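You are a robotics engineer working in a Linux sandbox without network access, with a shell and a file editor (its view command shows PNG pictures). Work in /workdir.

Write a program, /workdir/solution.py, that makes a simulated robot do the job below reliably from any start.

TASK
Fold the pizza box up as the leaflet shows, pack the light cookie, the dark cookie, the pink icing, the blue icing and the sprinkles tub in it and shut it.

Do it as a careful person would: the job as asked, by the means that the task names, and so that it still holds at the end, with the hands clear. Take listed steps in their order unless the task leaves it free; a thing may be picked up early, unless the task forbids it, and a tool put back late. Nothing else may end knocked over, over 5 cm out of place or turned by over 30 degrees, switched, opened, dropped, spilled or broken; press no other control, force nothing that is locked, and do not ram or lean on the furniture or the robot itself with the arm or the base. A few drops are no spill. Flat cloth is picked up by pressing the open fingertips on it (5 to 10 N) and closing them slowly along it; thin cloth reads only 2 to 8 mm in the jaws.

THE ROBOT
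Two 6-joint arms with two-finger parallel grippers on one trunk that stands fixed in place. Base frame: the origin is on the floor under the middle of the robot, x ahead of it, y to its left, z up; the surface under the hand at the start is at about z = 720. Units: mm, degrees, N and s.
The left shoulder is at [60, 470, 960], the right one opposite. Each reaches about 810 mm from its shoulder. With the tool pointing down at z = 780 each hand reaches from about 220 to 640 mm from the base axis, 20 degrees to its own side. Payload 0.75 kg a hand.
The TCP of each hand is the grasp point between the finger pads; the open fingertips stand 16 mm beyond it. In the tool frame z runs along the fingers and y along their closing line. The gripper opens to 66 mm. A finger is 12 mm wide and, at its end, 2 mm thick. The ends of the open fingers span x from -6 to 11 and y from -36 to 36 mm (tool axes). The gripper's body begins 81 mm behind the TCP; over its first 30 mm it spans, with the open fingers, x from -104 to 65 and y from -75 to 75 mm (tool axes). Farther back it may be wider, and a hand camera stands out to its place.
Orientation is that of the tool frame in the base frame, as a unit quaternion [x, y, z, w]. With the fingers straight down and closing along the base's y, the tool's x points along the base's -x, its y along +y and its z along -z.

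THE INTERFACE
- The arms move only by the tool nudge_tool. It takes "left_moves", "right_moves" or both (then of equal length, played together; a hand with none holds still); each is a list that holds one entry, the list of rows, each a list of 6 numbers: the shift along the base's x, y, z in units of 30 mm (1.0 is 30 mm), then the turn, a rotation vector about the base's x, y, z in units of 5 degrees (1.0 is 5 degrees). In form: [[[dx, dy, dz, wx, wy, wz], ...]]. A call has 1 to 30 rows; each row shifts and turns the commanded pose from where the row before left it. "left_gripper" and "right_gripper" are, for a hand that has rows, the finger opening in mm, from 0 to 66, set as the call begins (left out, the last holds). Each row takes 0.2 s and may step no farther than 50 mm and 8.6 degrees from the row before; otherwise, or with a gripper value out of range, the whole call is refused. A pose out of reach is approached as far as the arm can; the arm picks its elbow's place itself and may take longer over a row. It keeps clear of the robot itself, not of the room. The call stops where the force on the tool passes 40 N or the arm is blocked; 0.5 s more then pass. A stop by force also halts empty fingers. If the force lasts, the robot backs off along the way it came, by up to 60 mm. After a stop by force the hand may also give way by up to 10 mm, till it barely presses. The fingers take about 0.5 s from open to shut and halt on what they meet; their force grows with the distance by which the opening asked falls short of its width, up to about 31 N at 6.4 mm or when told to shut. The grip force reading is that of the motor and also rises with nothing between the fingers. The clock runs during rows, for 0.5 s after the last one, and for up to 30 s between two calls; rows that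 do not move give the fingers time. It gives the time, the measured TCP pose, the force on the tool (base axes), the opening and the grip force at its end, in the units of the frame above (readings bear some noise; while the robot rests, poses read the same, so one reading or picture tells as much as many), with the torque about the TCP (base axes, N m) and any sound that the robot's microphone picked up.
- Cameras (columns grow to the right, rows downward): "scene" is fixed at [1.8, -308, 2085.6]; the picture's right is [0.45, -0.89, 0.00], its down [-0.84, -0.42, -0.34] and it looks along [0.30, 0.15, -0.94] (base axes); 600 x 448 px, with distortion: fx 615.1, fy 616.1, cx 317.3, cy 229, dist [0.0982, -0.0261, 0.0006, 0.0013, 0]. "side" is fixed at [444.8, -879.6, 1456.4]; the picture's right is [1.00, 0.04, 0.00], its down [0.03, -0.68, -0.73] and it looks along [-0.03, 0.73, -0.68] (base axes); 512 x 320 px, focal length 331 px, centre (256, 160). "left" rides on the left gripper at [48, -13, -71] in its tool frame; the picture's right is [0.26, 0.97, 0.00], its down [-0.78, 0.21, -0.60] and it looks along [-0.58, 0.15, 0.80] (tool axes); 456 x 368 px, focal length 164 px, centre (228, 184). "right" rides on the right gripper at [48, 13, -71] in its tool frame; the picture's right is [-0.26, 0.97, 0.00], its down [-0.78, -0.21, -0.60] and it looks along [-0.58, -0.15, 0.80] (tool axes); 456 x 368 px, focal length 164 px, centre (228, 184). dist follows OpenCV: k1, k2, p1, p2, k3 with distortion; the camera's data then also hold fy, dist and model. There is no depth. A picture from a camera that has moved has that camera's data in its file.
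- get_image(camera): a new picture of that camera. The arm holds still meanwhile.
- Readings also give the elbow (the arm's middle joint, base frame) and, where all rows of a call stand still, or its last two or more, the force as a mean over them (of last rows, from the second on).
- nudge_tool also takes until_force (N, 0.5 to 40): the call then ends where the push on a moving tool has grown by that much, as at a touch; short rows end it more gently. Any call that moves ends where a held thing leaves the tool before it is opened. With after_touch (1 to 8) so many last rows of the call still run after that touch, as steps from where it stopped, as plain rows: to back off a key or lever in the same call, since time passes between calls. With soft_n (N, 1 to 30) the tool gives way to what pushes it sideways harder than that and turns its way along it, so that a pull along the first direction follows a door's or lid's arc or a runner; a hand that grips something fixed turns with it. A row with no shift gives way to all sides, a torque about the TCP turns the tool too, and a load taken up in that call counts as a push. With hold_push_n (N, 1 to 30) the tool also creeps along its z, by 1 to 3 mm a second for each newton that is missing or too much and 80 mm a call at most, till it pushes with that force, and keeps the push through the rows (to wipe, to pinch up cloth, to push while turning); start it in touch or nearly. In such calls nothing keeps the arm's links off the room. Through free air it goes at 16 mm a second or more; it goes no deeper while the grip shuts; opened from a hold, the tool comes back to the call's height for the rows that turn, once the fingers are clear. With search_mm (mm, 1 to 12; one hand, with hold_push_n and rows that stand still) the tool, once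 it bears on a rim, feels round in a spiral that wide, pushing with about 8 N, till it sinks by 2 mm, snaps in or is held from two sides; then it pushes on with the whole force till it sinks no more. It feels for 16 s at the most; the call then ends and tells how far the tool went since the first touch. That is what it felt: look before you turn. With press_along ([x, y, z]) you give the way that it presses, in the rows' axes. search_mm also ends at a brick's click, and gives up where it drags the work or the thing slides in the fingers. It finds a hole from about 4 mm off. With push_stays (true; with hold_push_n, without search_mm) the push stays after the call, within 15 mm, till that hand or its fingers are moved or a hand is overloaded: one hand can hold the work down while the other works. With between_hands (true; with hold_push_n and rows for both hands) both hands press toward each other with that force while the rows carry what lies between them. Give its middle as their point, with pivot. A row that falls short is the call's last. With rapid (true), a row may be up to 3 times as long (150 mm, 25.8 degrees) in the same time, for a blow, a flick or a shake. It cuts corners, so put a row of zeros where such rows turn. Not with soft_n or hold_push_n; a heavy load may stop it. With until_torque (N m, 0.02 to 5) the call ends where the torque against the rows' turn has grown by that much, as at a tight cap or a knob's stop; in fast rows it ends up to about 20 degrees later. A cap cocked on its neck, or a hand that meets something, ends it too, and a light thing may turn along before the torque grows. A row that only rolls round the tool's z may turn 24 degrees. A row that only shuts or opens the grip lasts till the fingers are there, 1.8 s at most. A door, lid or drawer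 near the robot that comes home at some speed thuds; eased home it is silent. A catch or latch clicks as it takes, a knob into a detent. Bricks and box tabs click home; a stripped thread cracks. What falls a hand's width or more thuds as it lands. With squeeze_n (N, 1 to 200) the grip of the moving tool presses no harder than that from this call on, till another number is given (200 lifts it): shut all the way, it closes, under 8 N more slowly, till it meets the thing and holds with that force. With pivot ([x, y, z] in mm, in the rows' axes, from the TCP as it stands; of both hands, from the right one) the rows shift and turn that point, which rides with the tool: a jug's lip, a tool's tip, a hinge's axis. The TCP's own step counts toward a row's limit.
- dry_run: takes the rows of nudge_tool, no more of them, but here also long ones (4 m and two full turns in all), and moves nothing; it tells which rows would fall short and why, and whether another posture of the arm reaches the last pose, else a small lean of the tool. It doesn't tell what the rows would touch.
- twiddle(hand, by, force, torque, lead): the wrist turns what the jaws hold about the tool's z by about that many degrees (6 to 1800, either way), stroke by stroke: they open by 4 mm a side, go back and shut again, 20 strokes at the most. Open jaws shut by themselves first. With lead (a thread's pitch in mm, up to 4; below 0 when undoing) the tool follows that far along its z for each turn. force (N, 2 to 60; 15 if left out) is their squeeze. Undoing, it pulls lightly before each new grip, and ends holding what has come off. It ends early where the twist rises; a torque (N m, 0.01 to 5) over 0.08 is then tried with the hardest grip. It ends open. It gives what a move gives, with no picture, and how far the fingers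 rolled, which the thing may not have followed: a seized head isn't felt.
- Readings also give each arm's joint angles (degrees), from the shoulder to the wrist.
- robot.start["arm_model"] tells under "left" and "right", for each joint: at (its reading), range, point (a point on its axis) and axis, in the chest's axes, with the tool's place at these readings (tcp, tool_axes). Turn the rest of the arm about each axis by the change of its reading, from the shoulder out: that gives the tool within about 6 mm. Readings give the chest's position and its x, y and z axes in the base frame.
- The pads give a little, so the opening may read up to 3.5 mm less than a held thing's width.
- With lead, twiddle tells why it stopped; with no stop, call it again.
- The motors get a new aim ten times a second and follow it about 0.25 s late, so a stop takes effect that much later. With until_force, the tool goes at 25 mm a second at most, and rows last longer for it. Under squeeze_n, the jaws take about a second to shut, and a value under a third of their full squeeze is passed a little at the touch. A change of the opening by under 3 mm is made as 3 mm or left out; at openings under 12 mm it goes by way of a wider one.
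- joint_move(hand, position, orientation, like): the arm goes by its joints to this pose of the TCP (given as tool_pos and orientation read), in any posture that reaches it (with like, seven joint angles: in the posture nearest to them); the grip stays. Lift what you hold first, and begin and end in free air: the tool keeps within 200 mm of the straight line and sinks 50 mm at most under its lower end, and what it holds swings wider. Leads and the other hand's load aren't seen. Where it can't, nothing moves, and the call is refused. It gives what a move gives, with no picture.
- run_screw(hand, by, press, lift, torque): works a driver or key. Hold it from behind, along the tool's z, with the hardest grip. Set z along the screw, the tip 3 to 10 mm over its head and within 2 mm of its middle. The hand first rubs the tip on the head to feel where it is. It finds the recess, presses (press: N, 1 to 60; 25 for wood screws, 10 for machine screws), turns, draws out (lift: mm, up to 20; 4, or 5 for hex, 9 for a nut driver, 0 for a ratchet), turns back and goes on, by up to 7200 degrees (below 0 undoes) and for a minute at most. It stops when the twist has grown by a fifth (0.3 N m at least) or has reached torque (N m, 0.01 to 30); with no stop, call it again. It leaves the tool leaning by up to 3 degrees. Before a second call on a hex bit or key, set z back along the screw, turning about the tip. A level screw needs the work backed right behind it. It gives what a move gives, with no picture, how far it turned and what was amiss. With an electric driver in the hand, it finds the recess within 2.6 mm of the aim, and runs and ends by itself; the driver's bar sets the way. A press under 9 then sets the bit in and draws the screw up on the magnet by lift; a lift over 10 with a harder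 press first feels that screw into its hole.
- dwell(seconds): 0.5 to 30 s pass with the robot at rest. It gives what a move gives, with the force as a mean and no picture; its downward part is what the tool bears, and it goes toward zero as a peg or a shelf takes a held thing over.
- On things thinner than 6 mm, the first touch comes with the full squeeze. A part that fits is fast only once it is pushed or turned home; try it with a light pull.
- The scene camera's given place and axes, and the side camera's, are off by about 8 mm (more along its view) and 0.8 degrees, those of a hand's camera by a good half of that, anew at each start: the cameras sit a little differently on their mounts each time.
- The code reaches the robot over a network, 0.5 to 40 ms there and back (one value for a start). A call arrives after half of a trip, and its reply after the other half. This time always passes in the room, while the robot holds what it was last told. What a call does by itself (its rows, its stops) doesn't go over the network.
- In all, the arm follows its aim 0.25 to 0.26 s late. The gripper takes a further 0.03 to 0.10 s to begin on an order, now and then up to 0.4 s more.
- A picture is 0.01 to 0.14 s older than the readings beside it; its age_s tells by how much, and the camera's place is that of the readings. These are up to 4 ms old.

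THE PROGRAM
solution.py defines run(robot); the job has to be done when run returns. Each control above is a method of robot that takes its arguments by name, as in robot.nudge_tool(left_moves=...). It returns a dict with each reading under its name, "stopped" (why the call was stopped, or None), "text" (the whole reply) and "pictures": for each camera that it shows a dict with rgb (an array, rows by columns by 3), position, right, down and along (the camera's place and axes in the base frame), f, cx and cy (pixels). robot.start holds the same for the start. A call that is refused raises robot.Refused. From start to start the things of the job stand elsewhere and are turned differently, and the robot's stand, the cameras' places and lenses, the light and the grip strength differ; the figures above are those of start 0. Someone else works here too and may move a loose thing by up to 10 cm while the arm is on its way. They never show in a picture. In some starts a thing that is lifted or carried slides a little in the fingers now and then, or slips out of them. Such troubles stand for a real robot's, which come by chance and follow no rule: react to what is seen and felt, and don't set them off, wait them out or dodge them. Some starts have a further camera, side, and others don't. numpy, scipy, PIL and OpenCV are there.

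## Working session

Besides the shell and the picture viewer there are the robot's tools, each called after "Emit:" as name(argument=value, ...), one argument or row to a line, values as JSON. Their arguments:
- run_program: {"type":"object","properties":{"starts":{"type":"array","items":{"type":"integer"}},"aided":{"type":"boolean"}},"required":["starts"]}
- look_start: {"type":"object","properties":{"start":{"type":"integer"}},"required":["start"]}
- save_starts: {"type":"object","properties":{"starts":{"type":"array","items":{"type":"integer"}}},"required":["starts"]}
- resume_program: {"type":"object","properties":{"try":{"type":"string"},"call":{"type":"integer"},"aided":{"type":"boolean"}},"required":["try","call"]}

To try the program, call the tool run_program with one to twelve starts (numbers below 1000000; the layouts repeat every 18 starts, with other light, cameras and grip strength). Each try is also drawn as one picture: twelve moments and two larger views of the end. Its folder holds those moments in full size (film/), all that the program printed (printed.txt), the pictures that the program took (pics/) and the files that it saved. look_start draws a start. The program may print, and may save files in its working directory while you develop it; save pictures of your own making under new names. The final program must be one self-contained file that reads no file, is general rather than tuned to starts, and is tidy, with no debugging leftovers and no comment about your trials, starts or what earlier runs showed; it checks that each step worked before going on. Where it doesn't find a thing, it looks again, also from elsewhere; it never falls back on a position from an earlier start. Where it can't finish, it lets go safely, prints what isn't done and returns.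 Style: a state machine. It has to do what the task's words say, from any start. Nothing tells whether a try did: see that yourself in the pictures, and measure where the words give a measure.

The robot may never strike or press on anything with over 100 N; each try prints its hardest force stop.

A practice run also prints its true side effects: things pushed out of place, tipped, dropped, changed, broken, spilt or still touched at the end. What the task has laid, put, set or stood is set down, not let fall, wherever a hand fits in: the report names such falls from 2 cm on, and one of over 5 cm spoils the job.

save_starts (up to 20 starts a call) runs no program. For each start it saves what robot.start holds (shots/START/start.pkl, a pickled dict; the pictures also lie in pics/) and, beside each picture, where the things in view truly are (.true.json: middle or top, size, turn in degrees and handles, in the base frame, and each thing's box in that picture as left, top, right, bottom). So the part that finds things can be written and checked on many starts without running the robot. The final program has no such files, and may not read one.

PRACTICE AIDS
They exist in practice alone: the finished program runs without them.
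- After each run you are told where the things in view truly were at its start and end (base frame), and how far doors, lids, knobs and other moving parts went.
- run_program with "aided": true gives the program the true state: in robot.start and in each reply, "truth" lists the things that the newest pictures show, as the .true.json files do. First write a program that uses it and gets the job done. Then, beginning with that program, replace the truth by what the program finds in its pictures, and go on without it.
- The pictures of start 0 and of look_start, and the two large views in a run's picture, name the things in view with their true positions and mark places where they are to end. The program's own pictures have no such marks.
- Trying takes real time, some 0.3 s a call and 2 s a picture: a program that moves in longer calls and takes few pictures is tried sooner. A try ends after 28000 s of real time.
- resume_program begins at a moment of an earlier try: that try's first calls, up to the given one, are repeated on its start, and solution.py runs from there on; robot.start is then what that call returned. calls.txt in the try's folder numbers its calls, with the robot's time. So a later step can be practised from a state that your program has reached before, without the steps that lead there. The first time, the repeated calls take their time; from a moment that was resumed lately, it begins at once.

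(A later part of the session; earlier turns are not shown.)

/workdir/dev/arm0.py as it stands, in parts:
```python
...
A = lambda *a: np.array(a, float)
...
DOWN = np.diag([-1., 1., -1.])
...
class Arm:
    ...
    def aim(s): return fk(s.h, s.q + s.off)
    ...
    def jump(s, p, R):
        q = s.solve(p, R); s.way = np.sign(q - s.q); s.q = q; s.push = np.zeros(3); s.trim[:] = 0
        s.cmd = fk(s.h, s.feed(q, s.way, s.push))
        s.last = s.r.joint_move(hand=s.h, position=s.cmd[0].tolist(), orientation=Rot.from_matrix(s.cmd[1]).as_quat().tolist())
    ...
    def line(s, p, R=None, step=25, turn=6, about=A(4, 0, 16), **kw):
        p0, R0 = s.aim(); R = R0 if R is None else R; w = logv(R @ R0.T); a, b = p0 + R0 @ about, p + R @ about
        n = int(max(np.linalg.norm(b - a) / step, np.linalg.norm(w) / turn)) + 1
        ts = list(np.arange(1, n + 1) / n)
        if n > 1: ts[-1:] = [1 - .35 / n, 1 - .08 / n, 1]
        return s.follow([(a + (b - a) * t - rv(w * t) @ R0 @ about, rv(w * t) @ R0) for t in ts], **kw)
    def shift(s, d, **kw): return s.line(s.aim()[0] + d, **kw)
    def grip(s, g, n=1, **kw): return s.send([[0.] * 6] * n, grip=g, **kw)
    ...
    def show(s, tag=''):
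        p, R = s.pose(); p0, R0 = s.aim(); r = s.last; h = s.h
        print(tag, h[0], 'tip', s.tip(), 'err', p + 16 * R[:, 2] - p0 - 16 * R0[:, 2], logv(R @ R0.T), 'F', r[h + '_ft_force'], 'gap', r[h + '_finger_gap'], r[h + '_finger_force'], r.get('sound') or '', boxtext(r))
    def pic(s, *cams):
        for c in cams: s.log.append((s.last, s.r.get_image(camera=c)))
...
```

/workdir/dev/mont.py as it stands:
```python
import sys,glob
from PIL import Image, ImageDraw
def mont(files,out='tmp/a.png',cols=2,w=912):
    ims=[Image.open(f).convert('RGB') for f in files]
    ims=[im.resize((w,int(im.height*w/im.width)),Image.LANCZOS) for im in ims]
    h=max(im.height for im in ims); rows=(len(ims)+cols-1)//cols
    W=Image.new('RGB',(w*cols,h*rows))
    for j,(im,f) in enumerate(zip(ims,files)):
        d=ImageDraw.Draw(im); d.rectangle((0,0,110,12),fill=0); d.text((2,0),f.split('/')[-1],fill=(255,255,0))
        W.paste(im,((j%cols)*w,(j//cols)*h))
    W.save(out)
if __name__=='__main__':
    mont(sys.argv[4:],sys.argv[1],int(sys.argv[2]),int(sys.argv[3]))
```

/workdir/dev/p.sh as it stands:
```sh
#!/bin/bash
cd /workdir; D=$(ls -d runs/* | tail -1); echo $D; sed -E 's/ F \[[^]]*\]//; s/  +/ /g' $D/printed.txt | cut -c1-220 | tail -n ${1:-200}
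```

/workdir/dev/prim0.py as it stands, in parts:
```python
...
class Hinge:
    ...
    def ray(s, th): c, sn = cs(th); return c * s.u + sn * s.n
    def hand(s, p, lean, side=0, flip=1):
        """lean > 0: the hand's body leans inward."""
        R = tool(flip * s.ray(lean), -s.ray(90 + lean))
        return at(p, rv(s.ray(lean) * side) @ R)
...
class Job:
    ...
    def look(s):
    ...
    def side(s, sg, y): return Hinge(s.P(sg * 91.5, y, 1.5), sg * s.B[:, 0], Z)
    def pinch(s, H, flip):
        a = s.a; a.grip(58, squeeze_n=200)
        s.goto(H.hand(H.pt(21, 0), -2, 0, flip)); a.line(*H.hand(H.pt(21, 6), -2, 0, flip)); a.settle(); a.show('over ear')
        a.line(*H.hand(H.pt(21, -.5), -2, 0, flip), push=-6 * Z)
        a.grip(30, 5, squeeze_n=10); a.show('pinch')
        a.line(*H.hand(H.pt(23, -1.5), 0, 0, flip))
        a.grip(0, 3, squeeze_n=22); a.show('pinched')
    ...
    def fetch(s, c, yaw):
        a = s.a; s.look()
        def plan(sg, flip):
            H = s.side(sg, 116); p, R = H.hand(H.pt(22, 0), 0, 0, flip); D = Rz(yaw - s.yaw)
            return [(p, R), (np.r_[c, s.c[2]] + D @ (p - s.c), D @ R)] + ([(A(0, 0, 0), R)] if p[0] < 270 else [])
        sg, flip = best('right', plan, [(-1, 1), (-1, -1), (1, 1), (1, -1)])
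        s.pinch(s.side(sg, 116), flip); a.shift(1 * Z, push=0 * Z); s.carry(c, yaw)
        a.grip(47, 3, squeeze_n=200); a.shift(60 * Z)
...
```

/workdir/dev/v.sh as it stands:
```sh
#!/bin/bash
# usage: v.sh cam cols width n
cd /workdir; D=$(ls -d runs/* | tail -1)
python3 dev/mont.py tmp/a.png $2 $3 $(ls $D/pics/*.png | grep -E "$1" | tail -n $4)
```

Emit:
run_program(
  starts=[13],
  aided=true,
)

```text
start 13: the program ran to its end; ended at 106 s after 95 calls; force stops 0; side effects: none; picture: runs/013_start13/film.png
truly, at the start (base frame, mm): pizza box middle [358.0, -161.0, 721.0], turned -180.0 degrees; light cookie middle [331.0, 256.0, 732.0], turned -92.0 degrees; pizza box inside top [358.0, -163.0, 723.0], turned -180.0 degrees; dark cookie middle [341.0, 179.0, 732.0], turned -72.0 degrees; pink icing middle [418.0, 253.0, 735.0], turned -92.0 degrees; blue icing middle [426.0, 176.0, 735.0], turned -92.0 degrees; sprinkles tub middle [500.0, 212.0, 735.0], turned -92.0 degrees; pizza box right front ear middle [242.0, -39.0, 721.0], turned to -0.0 degrees (shut 90.0, open 0.0); pizza box front wall middle [358.0, -40.0, 721.0], turned to -0.0 degrees (shut 90.0, open 0.0); pizza box wall top middle [358.0, -13.0, 721.0], turned to -0.0 degrees (shut 90.0, open 0.0); pizza box inner wall middle [358.0, 14.0, 721.0], turned to 0.0 degrees (shut 90.0, open 0.0); pizza box right side middle [243.0, -162.0, 721.0], turned to 0.0 degrees (shut 90.0, open 0.0); teal party tray middle [412.0, 215.0, 725.0], turned -92.0 degrees; pizza box left front ear middle [473.0, -38.0, 721.0], turned to -0.0 degrees (shut 90.0, open 0.0); pizza box left side middle [474.0, -161.0, 721.0], turned to 0.0 degrees (shut 90.0, open 0.0); pizza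 box right back ear middle [243.0, -282.0, 721.0], turned to 0.0 degrees (shut 90.0, open 0.0)
truly, at the end (base frame, mm): pizza box middle [388.0, -316.0, 722.0], turned 168.0 degrees; light cookie middle [331.0, 256.0, 732.0], turned -92.0 degrees; pizza box inside top [387.0, -317.0, 723.0], turned 168.0 degrees; dark cookie middle [341.0, 179.0, 732.0], turned -72.0 degrees; pink icing middle [418.0, 253.0, 735.0], turned -92.0 degrees; blue icing middle [426.0, 176.0, 735.0], turned -92.0 degrees; sprinkles tub middle [500.0, 212.0, 735.0], turned -92.0 degrees; pizza box right side middle [275.0, -291.0, 723.0], turned to 3.2 degrees (shut 90.0, open 0.0); pizza box right front ear middle [301.0, -171.0, 723.0], turned to 0.3 degrees (shut 90.0, open 0.0); pizza box right back ear middle [249.0, -409.0, 723.0], turned to 0.7 degrees (shut 90.0, open 0.0); pizza box front wall middle [413.0, -198.0, 721.0], turned to -0.0 degrees (shut 90.0, open 0.0); pizza box back wall middle [362.0, -434.0, 722.0], turned to -0.0 degrees (shut 90.0, open 0.0); pizza box wall top middle [419.0, -171.0, 722.0], turned to 1.1 degrees (shut 90.0, open 0.0); pizza box inner wall middle [425.0, -145.0, 722.0], turned to 1.0 degrees (shut 90.0, open 0.0); pizza box left side middle [500.0, -340.0, 724.0], turned to 6.3 degrees (shut 90.0, open 0.0); pizza box right lid wing middle [233.0, -527.0, 722.0], turned to 0.0 degrees (shut 90.0, open 0.0)
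truly, parts that move: pizza box right front ear turns from 90 (shut) to 0 (open) degrees: -0 at the start, -0.6 to 0.9 on the way, 0.3 at the end; pizza box front wall turns from 90 (shut) to 0 (open) degrees: -0 at the start, -0.5 to -0 on the way, -0 at the end; pizza box wall top turns from 90 (shut) to 0 (open) degrees: -0 at the start, -0 to 1.2 on the way, 1.1 at the end; pizza box inner wall turns from 90 (shut) to 0 (open) degrees: 0 at the start, 0 to 1 on the way, 1 at the end; pizza box right side turns from 90 (shut) to 0 (open) degrees: 0 at the start, 0 to 3.2 on the way, 3.2 at the end; pizza box left front ear turns from 90 (shut) to 0 (open) degrees: -0 at the start, -0.6 to 0.1 on the way, -0.3 at the end; pizza box left side turns from 90 (shut) to 0 (open) degrees: 0 at the start, -0.1 to 9.9 on the way, 6.3 at the end; pizza box right back ear turns from 90 (shut) to 0 (open) degrees: 0 at the start, 0 to 0.8 on the way, 0.7 at the end
1.5] err [-1.9 -0.3 34.3] [-0.2  0.3  0.4] F [1.4, 2.3, 6.5] gap 60.5 0.1  | [388.0, -316.0, 722.0] 168.0 t0 rs=3.2 rbe=0.7 wt=1.1 iw=1.0 ls=6.3
shut r tip [ 273.9 -291.8  771.1] err [-2.1 -0.5 33.9] [-0.1  0.4  0.4] F [1.9, 2.8, 4.1] gap 0.0 24.6  | [388.0, -316.0, 722.0] 168.0 t0 rs=3.2 rbe=0.7 wt=1.1 iw=1.0 ls=6.3
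 r tip [ 272.3 -296.   770.8] err [-4.6 -4.5 33.2] [-0.6  0.3  0.2] F [-2.2, -2.8, -10.0] gap 0.0 25.1  | [388.0, -316.0, 722.0] 168.0 t0 rs=3.2 rbe=0.7 wt=1.1 iw=1.0 ls=6.3
 r tip [ 274.  -297.2  772.1] err [-3.9 -5.4 34.3] [-0.7  0.6  0.3] F [-4.1, -2.5, -9.4] gap 0.0 25.1  | [388.0, -316.0, 722.0] 168.0 t0 rs=3.2 rbe=0.7 wt=1.1 iw=1.0 ls=6.3
 r tip [ 273.1 -298.6  771.7] err [-5.9 -6.6 33.7] [-0.9  0.2  0.2] F [-8.6, -9.6, 2.1] gap 0.0 24.9  | [388.0, -316.0, 722.0] 168.0 t0 rs=3.2 rbe=0.7 wt=1.1 iw=1.0 ls=6.3
 r tip [ 274.8 -299.1  772.1] err [-5.2 -6.9 34. ] [-0.8  0.6  0.5] F [-8.3, -8.4, 2.5] gap 0.0 24.9  | [388.0, -316.0, 722.0] 168.0 t0 rs=3.2 rbe=0.7 wt=1.1 iw=1.0 ls=6.3
 r tip [ 276.1 -299.3  771.5] err [-5.  -6.9 33.4] [-0.8  0.6  0.4] F [-9.0, -8.4, 1.8] gap 0.0 25.4  | [388.0, -316.0, 722.0] 168.0 t0 rs=3.2 rbe=0.7 wt=1.1 iw=1.0 ls=6.3
 r tip [ 277.7 -299.   771.8] err [-4.4 -6.3 33.7] [-0.8  0.4  0.5] F [-10.0, -6.7, 2.6] gap 0.0 24.7  | [388.0, -316.0, 722.0] 168.0 t0 rs=3.2 rbe=0.7 wt=1.1 iw=1.0 ls=6.3
 r tip [ 278.4 -299.6  771.3] err [-4.7 -6.7 33.3] [-0.8  0.6  0.5] F [-9.0, -8.1, 3.0] gap 0.0 24.8  | [388.0, -316.0, 722.0] 168.0 t0 rs=3.2 rbe=0.7 wt=1.1 iw=1.0 ls=6.3
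 r tip [ 279.5 -300.3  771.3] err [-4.7 -7.2 33.5] [-0.8  0.3  0.9] F [-10.7, -7.0, 3.1] gap 0.0 25.2  | [388.0, -316.0, 722.0] 168.0 t0 rs=3.2 rbe=0.7 wt=1.1 iw=1.0 ls=6.3
 r tip [ 281.  -300.8  771.2] err [-4.2 -7.5 33.7] [-0.6  0.2  0.6] F [-10.3, -6.8, 2.6] gap 0.0 24.9  | [388.0, -316.0, 722.0] 168.0 t0 rs=3.2 rbe=0.7 wt=1.1 iw=1.0 ls=6.3
 r tip [ 281.9 -300.8  771.2] err [-4.3 -7.2 34. ] [-0.5  0.4  0.9] F [-11.8, -6.2, 3.0] gap 0.0 25.0  | [388.0, -316.0, 722.0] 168.0 t0 rs=3.2 rbe=0.7 wt=1.1 iw=1.0 ls=6.3
open r tip [ 282.4 -300.7  771.3] err [-3.8 -7.1 34.1] [-0.5  0.5  0.8] F [-8.5, -5.5, 2.9] gap 49.9 0.0  | [388.0, -316.0, 722.0] 168.0 t0 rs=3.2 rbe=0.7 wt=1.1 iw=1.0 ls=6.3
 r tip [ 276.3 -297.4  846.9] err [-4.8 -4.9 33.9] [-0.8  0.8  0.7] F [-1.7, -1.9, -10.7] gap 49.9 0.1  | [388.0, -316.0, 722.0] 168.0 t0 rs=3.2 rbe=0.7 wt=1.1 iw=1.0 ls=6.3
LOOK [ 387.6 -315.6  721.4] 167.7 | [388.0, -316.0, 722.0] 168.0 t0 rs=3.2 rbe=0.7 wt=1.1 iw=1.0 ls=6.3
```

```bash
cd /workdir; dev/p.sh; dev/v.sh side 3 600 9
```

```text
runs/013_start13
LOOK [ 358. -161.3 721.4] 180.6 | [358.0, -161.0, 721.0] -180.0 t0 
 option (-1, 1) 22.0
over ear r tip [ 472.3 -275. 729.3] err [0.6 1.1 0.4] [ 0.2 -0.2 0.2] gap 58.1 0.1 | [358.0, -161.0, 721.0] -180.0 t0 
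pinch r tip [ 476.7 -273.9 725.1] err [5. 2.2 2.6] [ 0.6 -0.8 0.2] gap 44.4 8.8 | [361.0, -160.0, 722.0] -179.0 t0 ls=1.1
pinched r tip [ 474.3 -275.4 722.6] err [0.6 0.6 1.2] [ 0. -0.2 -0.2] gap 41.5 19.2 | [358.0, -161.0, 722.0] -180.0 t0 
carried r tip [ 499.9 -457.2 723.7] err [2. 0.1 1.3] [-0.2 -0.3 0.4] gap 41.5 19.7 | [410.0, -323.0, 722.0] 168.0 t0 
LOOK [ 407.8 -322.4 721.4] 167.6 | [408.0, -322.0, 722.0] 168.0 t0 
 option (-118, -1) 11.8
over ear r tip [ 543.1 -229.8 729.7] err [0.1 1.5 0.8] [ 0.3 -0.1 0.1] gap 58.6 0.0 | [408.0, -322.0, 722.0] 168.0 t0 
pinch r tip [ 545.5 -229.9 724. ] err [2.5 1.3 1.6] [ 0.4 -0.6 0.1] gap 42.0 8.9 | [407.0, -322.0, 722.0] 168.0 t0 
pinched r tip [ 543.8 -230.9 723.8] err [-1.2 0.8 2.4] [-0.1 -0.4 0.1] gap 41.5 19.5 | [405.0, -323.0, 722.0] 168.0 t0 ls=1.3
STOP stopped in row 13 (right hand): the held thing left the tool; the commanded pose is now the measured one
turned r tip [ 538.7 -231.2 735.9] err [ 0. 0. -0.] [0. 0. 0.] gap 0.0 2.9 | [422.0, -322.0, 722.0] 165.0 t0 lfe=-0.6 wt=1.2 iw=1.0 ls=9.9
open r tip [ 541.8 -232.2 740. ] err [ 3.1 -1. 4.1] [-0.1 -0.7 0.1] gap 47.5 0.1 | [420.0, -322.0, 722.0] 165.0 t0 lfe=-0.6 wt=1.2 iw=1.0 ls=9.9
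 r tip [ 519.6 -222.8 819.8] err [ 3.9 3.6 11.7] [ 0.9 -1. 0.4] gap 48.0 0.1 | [419.0, -322.0, 722.0] 165.0 t0 lfe=-0.6 wt=1.2 iw=1.0 ls=9.9
LOOK [ 419. -322.4 721.4] 165.0 | [419.0, -322.0, 722.0] 165.0 t0 lfe=-0.6 wt=1.2 iw=1.0 ls=9.9
 slide [16.3 -4.4 0. ] 15.17581811788972
 option (0, 1) 11.2
astride r tip [ 530.8 -351.7 736.8] err [ 2.1 -0. -0.4] [ 0.1 -0.3 0.2] gap 60.0 0.0 | [419.0, -322.0, 722.0] 165.0 t0 ls=9.9 lfe=-0.6 wt=1.2 iw=1.0
shut r tip [ 531.1 -351.7 736.3] err [ 2.4 -0. -0.9] [ 0.1 -0.3 0.1] gap 0.0 26.1 | [400.0, -320.0, 722.0] 167.0 t0 ls=9.9 lfe=-0.6 wt=1.1 iw=1.0
 r tip [ 530.3 -351.6 736.8] err [ 2.5 -0.1 -0.7] [-0. 0.1 0. ] gap 0.0 25.7 | [399.0, -320.0, 722.0] 167.0 t0 ls=6.2 wt=1.1 iw=1.0
 r tip [ 529. -351. 737.8] err [2.3 0.2 0.1] [-0.1 0.1 0.2] gap 0.0 25.9 | [399.0, -320.0, 722.0] 167.0 t0 ls=6.2 wt=1.1 iw=1.0
 r tip [ 527.7 -351.5 738.1] err [ 1.9 -0.5 0.2] [-0.1 0.2 -0.1] gap 0.0 26.0 | [399.0, -320.0, 722.0] 167.0 t0 ls=6.2 wt=1.1 iw=1.0
 r tip [ 526.4 -349.7 738.3] err [1.7 0.9 0.3] [ 0.1 -0. 0.3] gap 0.0 25.9 | [399.0, -320.0, 722.0] 167.0 t0 ls=6.2 wt=1.1 iw=1.0
 r tip [ 524.7 -350.1 738.5] err [1. 0.3 0.5] [-0.1 -0.1 -0.1] gap 0.0 25.8 | [399.0, -320.0, 722.0] 167.0 t0 ls=6.2 wt=1.1 iw=1.0
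 r tip [ 524. -349.4 738.2] err [1.3 0.7 0.2] [0.1 0.1 0.1] gap 0.0 26.0 | [399.0, -320.0, 722.0] 167.0 t0 ls=6.2 wt=1.1 iw=1.0
 r tip [ 522.2 -350.5 738. ] err [ 0.5 -0.7 0.1] [-0. 0.2 -0. ] gap 0.0 26.0 | [399.0, -320.0, 722.0] 167.0 t0 ls=6.2 wt=1.1 iw=1.0
 r tip [ 521.2 -349.7 737.4] err [ 0.5 -0.1 -0.4] [-0.1 0.1 -0.2] gap 0.0 25.6 | [399.0, -320.0, 722.0] 167.0 t0 ls=6.2 wt=1.1 iw=1.0
 r tip [ 520.1 -349.8 737.3] err [ 0.4 -0.5 -0.1] [-0. 0.2 -0. ] gap 0.0 25.6 | [399.0, -320.0, 722.0] 167.0 t0 ls=6.2 wt=1.1 iw=1.0
 r tip [ 518.7 -349. 737.4] err [-0.1 0.1 0.2] [-0. -0. 0.1] gap 0.0 25.7 | [399.0, -320.0, 722.0] 167.0 t0 ls=6.2 wt=1.1 iw=1.0
open r tip [ 518.5 -348.1 738. ] err [-0.2 0.9 0.8] [ 0. -0.3 0.2] gap 49.9 0.0 | [399.0, -320.0, 722.0] 167.0 t0 ls=6.2 wt=1.1 iw=1.0
 r tip [ 524.8 -350. 813.6] err [1.1 0.4 0.7] [ 0.1 -0. 0.4] gap 49.9 0.1 | [399.0, -320.0, 722.0] 167.0 t0 ls=6.2 wt=1.1 iw=1.0
LOOK [ 398.8 -320. 721.4] 166.6 | [399.0, -320.0, 722.0] 167.0 t0 ls=6.2 wt=1.1 iw=1.0
 option (-118, -1) 15.1
over ear r tip [ 315.5 -179.7 728.2] err [-1.1 -0.5 -0.7] [-0.2 0.2 0.1] gap 57.8 0.1 | [399.0, -320.0, 722.0] 167.0 t0 wt=1.1 iw=1.0 rbe=0.8 ls=6.2
pinch r tip [ 316.5 -175.5 723.3] err [-0.1 3.7 0.9] [ 0.2 -0.3 0.3] gap 43.7 8.3 | [398.0, -318.0, 722.0] 165.0 t0 wt=1.1 iw=1.0 rbe=0.8 ls=6.2
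pinched r tip [ 315.4 -176. 722.5] err [0.8 2.7 1.1] [ 0.4 -0.2 0.1] gap 41.5 18.6 | [398.0, -319.0, 722.0] 166.0 t0 wt=1.1 iw=1.0 rbe=0.8 ls=6.2
STOP stopped in row 9 (right hand): the held thing left the tool; the commanded pose is now the measured one
turned r tip [ 316.5 -179. 730.9] err [-0. 0. 0.] [0. 0. 0.] gap 0.0 6.5 | [382.0, -315.0, 722.0] 168.0 t0 rfe=-0.6 wt=1.1 iw=1.0 rs=3.2 ls=6.3 rbe=0.7
open r tip [ 313.3 -175.7 735.5] err [-3.2 3.3 4.6] [0.2 0.4 0.2] gap 46.1 0.1 | [387.0, -315.0, 722.0] 168.0 t0 wt=1.1 iw=1.0 rs=3.2 rbe=0.7 ls=6.3
 r tip [ 338.7 -180.6 814.6] err [5.2 2.3 7.8] [ 0.4 -1.1 -0.2] gap 47.5 0.1 | [388.0, -316.0, 722.0] 168.0 t0 wt=1.1 iw=1.0 rs=3.2 ls=6.3 rbe=0.7
LOOK [ 387.6 -315.6 721.4] 167.7 | [388.0, -316.0, 722.0] 168.0 t0 wt=1.1 iw=1.0 rs=3.2 ls=6.3 rbe=0.7
 slide [-17.1 3.7 0. ] 15.175818117889735
 option (12, 1) 22.0
STOP right_ft_force: [1.4, 2.3, 6.5]
right_moment: [-0.34, 0.05, -0.15]
right_finger_gap: 60.5
right_finger_force: 0.1
right_joint angles: [58.1, 16.8, 0.0, 134.2, -39.4, 40.7, 10.9]
right_elbow: [136.0, -348.1, 1230.0]
right hand out of reach, approached as far as the arm can: row 2 (row 2: the arm would meet the robot's b
astride r tip [ 274.1 -291.7 771.5] err [-1.9 -0.3 34.3] [-0.2 0.3 0.4] gap 60.5 0.1 | [388.0, -316.0, 722.0] 168.0 t0 rs=3.2 rbe=0.7 wt=1.1 iw=1.0 ls=6.3
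shut r tip [ 273.9 -291.8 771.1] err [-2.1 -0.5 33.9] [-0.1 0.4 0.4] gap 0.0 24.6 | [388.0, -316.0, 722.0] 168.0 t0 rs=3.2 rbe=0.7 wt=1.1 iw=1.0 ls=6.3
 r tip [ 272.3 -296. 770.8] err [-4.6 -4.5 33.2] [-0.6 0.3 0.2] gap 0.0 25.1 | [388.0, -316.0, 722.0] 168.0 t0 rs=3.2 rbe=0.7 wt=1.1 iw=1.0 ls=6.3
 r tip [ 274. -297.2 772.1] err [-3.9 -5.4 34.3] [-0.7 0.6 0.3] gap 0.0 25.1 | [388.0, -316.0, 722.0] 168.0 t0 rs=3.2 rbe=0.7 wt=1.1 iw=1.0 ls=6.3
 r tip [ 273.1 -298.6 771.7] err [-5.9 -6.6 33.7] [-0.9 0.2 0.2] gap 0.0 24.9 | [388.0, -316.0, 722.0] 168.0 t0 rs=3.2 rbe=0.7 wt=1.1 iw=1.0 ls=6.3
 r tip [ 274.8 -299.1 772.1] err [-5.2 -6.9 34. ] [-0.8 0.6 0.5] gap 0.0 24.9 | [388.0, -316.0, 722.0] 168.0 t0 rs=3.2 rbe=0.7 wt=1.1 iw=1.0 ls=6.3
 r tip [ 276.1 -299.3 771.5] err [-5. -6.9 33.4] [-0.8 0.6 0.4] gap 0.0 25.4 | [388.0, -316.0, 722.0] 168.0 t0 rs=3.2 rbe=0.7 wt=1.1 iw=1.0 ls=6.3
 r tip [ 277.7 -299. 771.8] err [-4.4 -6.3 33.7] [-0.8 0.4 0.5] gap 0.0 24.7 | [388.0, -316.0, 722.0] 168.0 t0 rs=3.2 rbe=0.7 wt=1.1 iw=1.0 ls=6.3
 r tip [ 278.4 -299.6 771.3] err [-4.7 -6.7 33.3] [-0.8 0.6 0.5] gap 0.0 24.8 | [388.0, -316.0, 722.0] 168.0 t0 rs=3.2 rbe=0.7 wt=1.1 iw=1.0 ls=6.3
 r tip [ 279.5 -300.3 771.3] err [-4.7 -7.2 33.5] [-0.8 0.3 0.9] gap 0.0 25.2 | [388.0, -316.0, 722.0] 168.0 t0 rs=3.2 rbe=0.7 wt=1.1 iw=1.0 ls=6.3
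 r tip [ 281. -300.8 771.2] err [-4.2 -7.5 33.7] [-0.6 0.2 0.6] gap 0.0 24.9 | [388.0, -316.0, 722.0] 168.0 t0 rs=3.2 rbe=0.7 wt=1.1 iw=1.0 ls=6.3
 r tip [ 281.9 -300.8 771.2] err [-4.3 -7.2 34. ] [-0.5 0.4 0.9] gap 0.0 25.0 | [388.0, -316.0, 722.0] 168.0 t0 rs=3.2 rbe=0.7 wt=1.1 iw=1.0 ls=6.3
open r tip [ 282.4 -300.7 771.3] err [-3.8 -7.1 34.1] [-0.5 0.5 0.8] gap 49.9 0.0 | [388.0, -316.0, 722.0] 168.0 t0 rs=3.2 rbe=0.7 wt=1.1 iw=1.0 ls=6.3
 r tip [ 276.3 -297.4 846.9] err [-4.8 -4.9 33.9] [-0.8 0.8 0.7] gap 49.9 0.1 | [388.0, -316.0, 722.0] 168.0 t0 rs=3.2 rbe=0.7 wt=1.1 iw=1.0 ls=6.3
LOOK [ 387.6 -315.6 721.4] 167.7 | [388.0, -316.0, 722.0] 168.0 t0 rs=3.2 rbe=0.7 wt=1.1 iw=1.0 ls=6.3
```

```bash
cd /workdir; cat > dev/e5.py <<'E'
def run(robot):
    j = Job(robot); j.b.jump(A(350, 330, 1000), DOWN); j.a.jump(A(420, -620, 950), DOWN)
    j.fetch((425, -320), 168)
    s = j; a = j.a
    for sg in (-1, 1):
        s.look(); H = s.side(sg, -118); flip = -1
        def P(t, a=23): return H.hand(H.o + a * H.ray(t) - 1.5 * H.ray(90 + t), t, 0, flip)
        s.pinch(H, flip); a.grip(0, 2, squeeze_n=200)
        for top in (20, 32, 44):
            for t in range(4, top + 1, 4):
                a.line(*P(t), push=-3 * Z); a.show(t)
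                if a.last['stopped']: return
            a.pic('right')
            a.grip(47, 2); a.show('open')
            if top == 44: break
            a.line(*P(0, 25), push=-5 * Z); a.show('back'); a.pic('right')
            a.grip(0, 3); a.show('shut'); a.pic('right')
        a.shift(-40 * a.aim()[1][:, 2], push=0 * Z); a.shift(40 * Z); a.show()
E
cat dev/arm0.py dev/prim0.py dev/e5.py > solution.py
```

```text
(no output)
```

Emit:
run_program(
  starts=[13],
  aided=true,
)

```text
start 13: the program ran to its end; ended at 114 s after 122 calls; force stops 0; side effects: none; picture: runs/014_start13/film.png
truly, at the start (base frame, mm): pizza box middle [358.0, -161.0, 721.0], turned -180.0 degrees; light cookie middle [331.0, 256.0, 732.0], turned -92.0 degrees; pizza box inside top [358.0, -163.0, 723.0], turned -180.0 degrees; dark cookie middle [341.0, 179.0, 732.0], turned -72.0 degrees; pink icing middle [418.0, 253.0, 735.0], turned -92.0 degrees; blue icing middle [426.0, 176.0, 735.0], turned -92.0 degrees; sprinkles tub middle [500.0, 212.0, 735.0], turned -92.0 degrees; pizza box right front ear middle [242.0, -39.0, 721.0], turned to -0.0 degrees (shut 90.0, open 0.0); pizza box front wall middle [358.0, -40.0, 721.0], turned to -0.0 degrees (shut 90.0, open 0.0); pizza box wall top middle [358.0, -13.0, 721.0], turned to -0.0 degrees (shut 90.0, open 0.0); pizza box inner wall middle [358.0, 14.0, 721.0], turned to 0.0 degrees (shut 90.0, open 0.0); pizza box right side middle [243.0, -162.0, 721.0], turned to 0.0 degrees (shut 90.0, open 0.0); teal party tray middle [412.0, 215.0, 725.0], turned -92.0 degrees; pizza box left front ear middle [473.0, -38.0, 721.0], turned to -0.0 degrees (shut 90.0, open 0.0); pizza box left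 side middle [474.0, -161.0, 721.0], turned to 0.0 degrees (shut 90.0, open 0.0); pizza box right back ear middle [243.0, -282.0, 721.0], turned to 0.0 degrees (shut 90.0, open 0.0)
truly, at the end (base frame, mm): pizza box middle [364.0, -135.0, 722.0], turned 110.0 degrees; light cookie middle [331.0, 256.0, 732.0], turned -92.0 degrees; pizza box inside top [362.0, -135.0, 723.0], turned 110.0 degrees; dark cookie middle [341.0, 179.0, 732.0], turned -72.0 degrees; pink icing middle [418.0, 253.0, 735.0], turned -92.0 degrees; blue icing middle [426.0, 176.0, 735.0], turned -92.0 degrees; sprinkles tub middle [500.0, 212.0, 735.0], turned -92.0 degrees; pizza box left side middle [403.0, -242.0, 729.0], turned to 17.9 degrees (shut 90.0, open 0.0); pizza box back wall middle [250.0, -176.0, 722.0], turned to 0.4 degrees (shut 90.0, open 0.0); pizza box left back ear middle [290.0, -283.0, 729.0], turned to 1.1 degrees (shut 90.0, open 0.0); pizza box front wall middle [477.0, -93.0, 722.0], turned to 0.1 degrees (shut 90.0, open 0.0); pizza box right side middle [324.0, -26.0, 722.0], turned to 0.2 degrees (shut 90.0, open 0.0); pizza box left front ear middle [518.0, -200.0, 729.0], turned to -0.8 degrees (shut 90.0, open 0.0); pizza box wall top middle [503.0, -84.0, 722.0], turned to 0.9 degrees (shut 90.0, open 0.0); pizza box right back ear middle [211.0, -67.0, 722.0], turned to 0.6 degrees (shut 90.0, open 0.0); pizza box inner wall middle [528.0, -75.0, 722.0], turned to 0.9 degrees (shut 90.0, open 0.0)
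truly, parts that move: pizza box right front ear turns from 90 (shut) to 0 (open) degrees: -0 at the start, -0 to 0.1 on the way, 0.1 at the end; pizza box front wall turns from 90 (shut) to 0 (open) degrees: -0 at the start, -3.3 to 0.2 on the way, 0.1 at the end; pizza box wall top turns from 90 (shut) to 0 (open) degrees: -0 at the start, -0 to 1.5 on the way, 0.9 at the end; pizza box inner wall turns from 90 (shut) to 0 (open) degrees: 0 at the start, 0 to 1.1 on the way, 0.9 at the end; pizza box right side turns from 90 (shut) to 0 (open) degrees: 0 at the start, 0 to 0.2 on the way, 0.2 at the end; pizza box left front ear turns from 90 (shut) to 0 (open) degrees: -0 at the start, -1.3 to 4.7 on the way, -0.8 at the end; pizza box left side turns from 90 (shut) to 0 (open) degrees: 0 at the start, 0 to 55.6 on the way, 17.9 at the end; pizza box right back ear turns from 90 (shut) to 0 (open) degrees: 0 at the start, 0 to 0.7 on the way, 0.6 at the end
 [356.0, -134.0, 722.0] 110.0 t0 ls=17.9 lbe=1.1 rbe=0.6 l=-1.2 wt=0.9 lfe=-0.8
4 r tip [ 314.5 -155.5  724.1] err [-0.2  2.1  1. ] [ 0.6 -0.4  0.2] F [-11.2, -11.1, 11.2] gap 0.0 22.4  | [356.0, -134.0, 721.0] 110.0 t0 ls=17.9 lbe=1.1 rbe=0.6 l=-1.1 wt=0.9 lfe=-0.8
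8 r tip [ 314.6 -154.9  724.4] err [-0.1  2.7 -0.3] [ 0.1 -0.3  0.1] F [-11.7, -10.0, 7.2] gap 0.0 22.9  | [356.0, -134.0, 721.0] 110.0 t0 ls=17.9 lbe=1.1 rbe=0.6 l=-1.1 wt=0.9 lfe=-0.8
12 r tip [ 315.6 -155.9  724.7] err [ 0.6  1.7 -1.5] [ 0.1 -0.2 -0.1] F [-11.0, -10.5, 3.9] gap 0.0 23.2  | [356.0, -134.0, 722.0] 110.0 t0 ls=17.9 lbe=1.1 rbe=0.6 l=-1.1 wt=0.9 lfe=-0.8
16 r tip [ 315.8 -156.2  725.9] err [ 0.6  1.5 -1.9] [-0.1 -0.4  0.1] F [-11.5, -9.9, 3.9] gap 0.0 22.9  | [356.0, -134.0, 722.0] 110.0 t0 ls=17.9 lbe=1.1 rbe=0.6 l=-1.1 wt=0.9 lfe=-0.8
20 r tip [ 316.2 -156.6  727.6] err [ 0.5  1.2 -1.8] [ 0.1 -0.3 -0.1] F [-12.1, -9.9, 3.6] gap 0.0 23.0  | [356.0, -134.0, 722.0] 110.0 t0 ls=17.9 lbe=1.1 rbe=0.6 wt=0.9 l=-1.1 lfe=-0.8
24 r tip [ 316.6 -157.8  728.9] err [ 0.5  0.2 -2. ] [-0.1 -0.3  0.2] F [-12.2, -9.6, 4.8] gap 0.0 23.3  | [356.0, -134.0, 722.0] 110.0 t0 ls=17.9 lbe=1.1 rbe=0.6 wt=0.9 lfe=-0.8 l=-1.1
28 r tip [ 317.7 -157.9  730.2] err [ 1.   0.2 -2.2] [ 0.2 -0.2 -0. ] F [-12.5, -9.4, 4.4] gap 0.0 23.0  | [356.0, -134.0, 722.0] 110.0 t0 ls=17.9 lbe=1.1 rbe=0.6 lfe=-0.8 wt=0.9 l=-1.1
32 r tip [ 318.5 -157.4  731.8] err [ 1.1  0.9 -2. ] [ 0.2 -0.6 -0.2] F [-12.6, -9.3, 5.1] gap 0.0 22.8  | [356.0, -134.0, 722.0] 110.0 t0 ls=17.9 lbe=1.1 rbe=0.6 lfe=-0.8 wt=0.9 l=-1.1
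36 r tip [ 319.  -158.2  732.8] err [ 0.9  0.3 -2.3] [-0.2 -0.4 -0. ] F [-13.9, -9.8, 5.4] gap 0.0 22.7  | [356.0, -134.0, 722.0] 110.0 t0 ls=17.9 lbe=1.1 rbe=0.6 lfe=-0.8 wt=0.9 l=-1.1
40 r tip [ 320.1 -158.2  734.6] err [ 1.1  0.6 -1.9] [ 0.3 -0.4 -0.2] F [-13.8, -8.8, 5.4] gap 0.0 23.0  | [356.0, -134.0, 722.0] 110.0 t0 ls=17.9 lbe=1.1 rbe=0.6 lfe=-0.8 wt=0.9 l=-1.1
44 r tip [ 321.  -159.1  735.4] err [ 1.  -0.1 -2.4] [ 0.3 -0.6  0.1] F [-13.7, -8.8, 5.8] gap 0.0 22.5  | [356.0, -134.0, 722.0] 110.0 t0 ls=17.9 lbe=1.1 rbe=0.6 lfe=-0.8 wt=0.9 l=-1.1
open r tip [ 318.1 -156.4  742.2] err [-1.9  2.7  4.4] [ 0.8  0.7 -0.1] F [-14.7, -8.1, 14.2] gap 45.8 0.1  | [359.0, -133.0, 721.0] 110.0 t0 ls=17.9 lbe=1.1 rbe=0.6 lfe=-0.8 wt=0.9 l=-1.0
 r tip [ 346.9 -167.6  805. ] err [ 0.2 -1.  -1.6] [-0.2 -0.3 -0.1] F [12.3, 8.7, -7.8] gap 47.5 0.1  | [364.0, -135.0, 722.0] 110.0 t0 ls=17.9 lbe=1.1 lfe=-0.8 wt=0.9 rbe=0.6 iw=0.9
```

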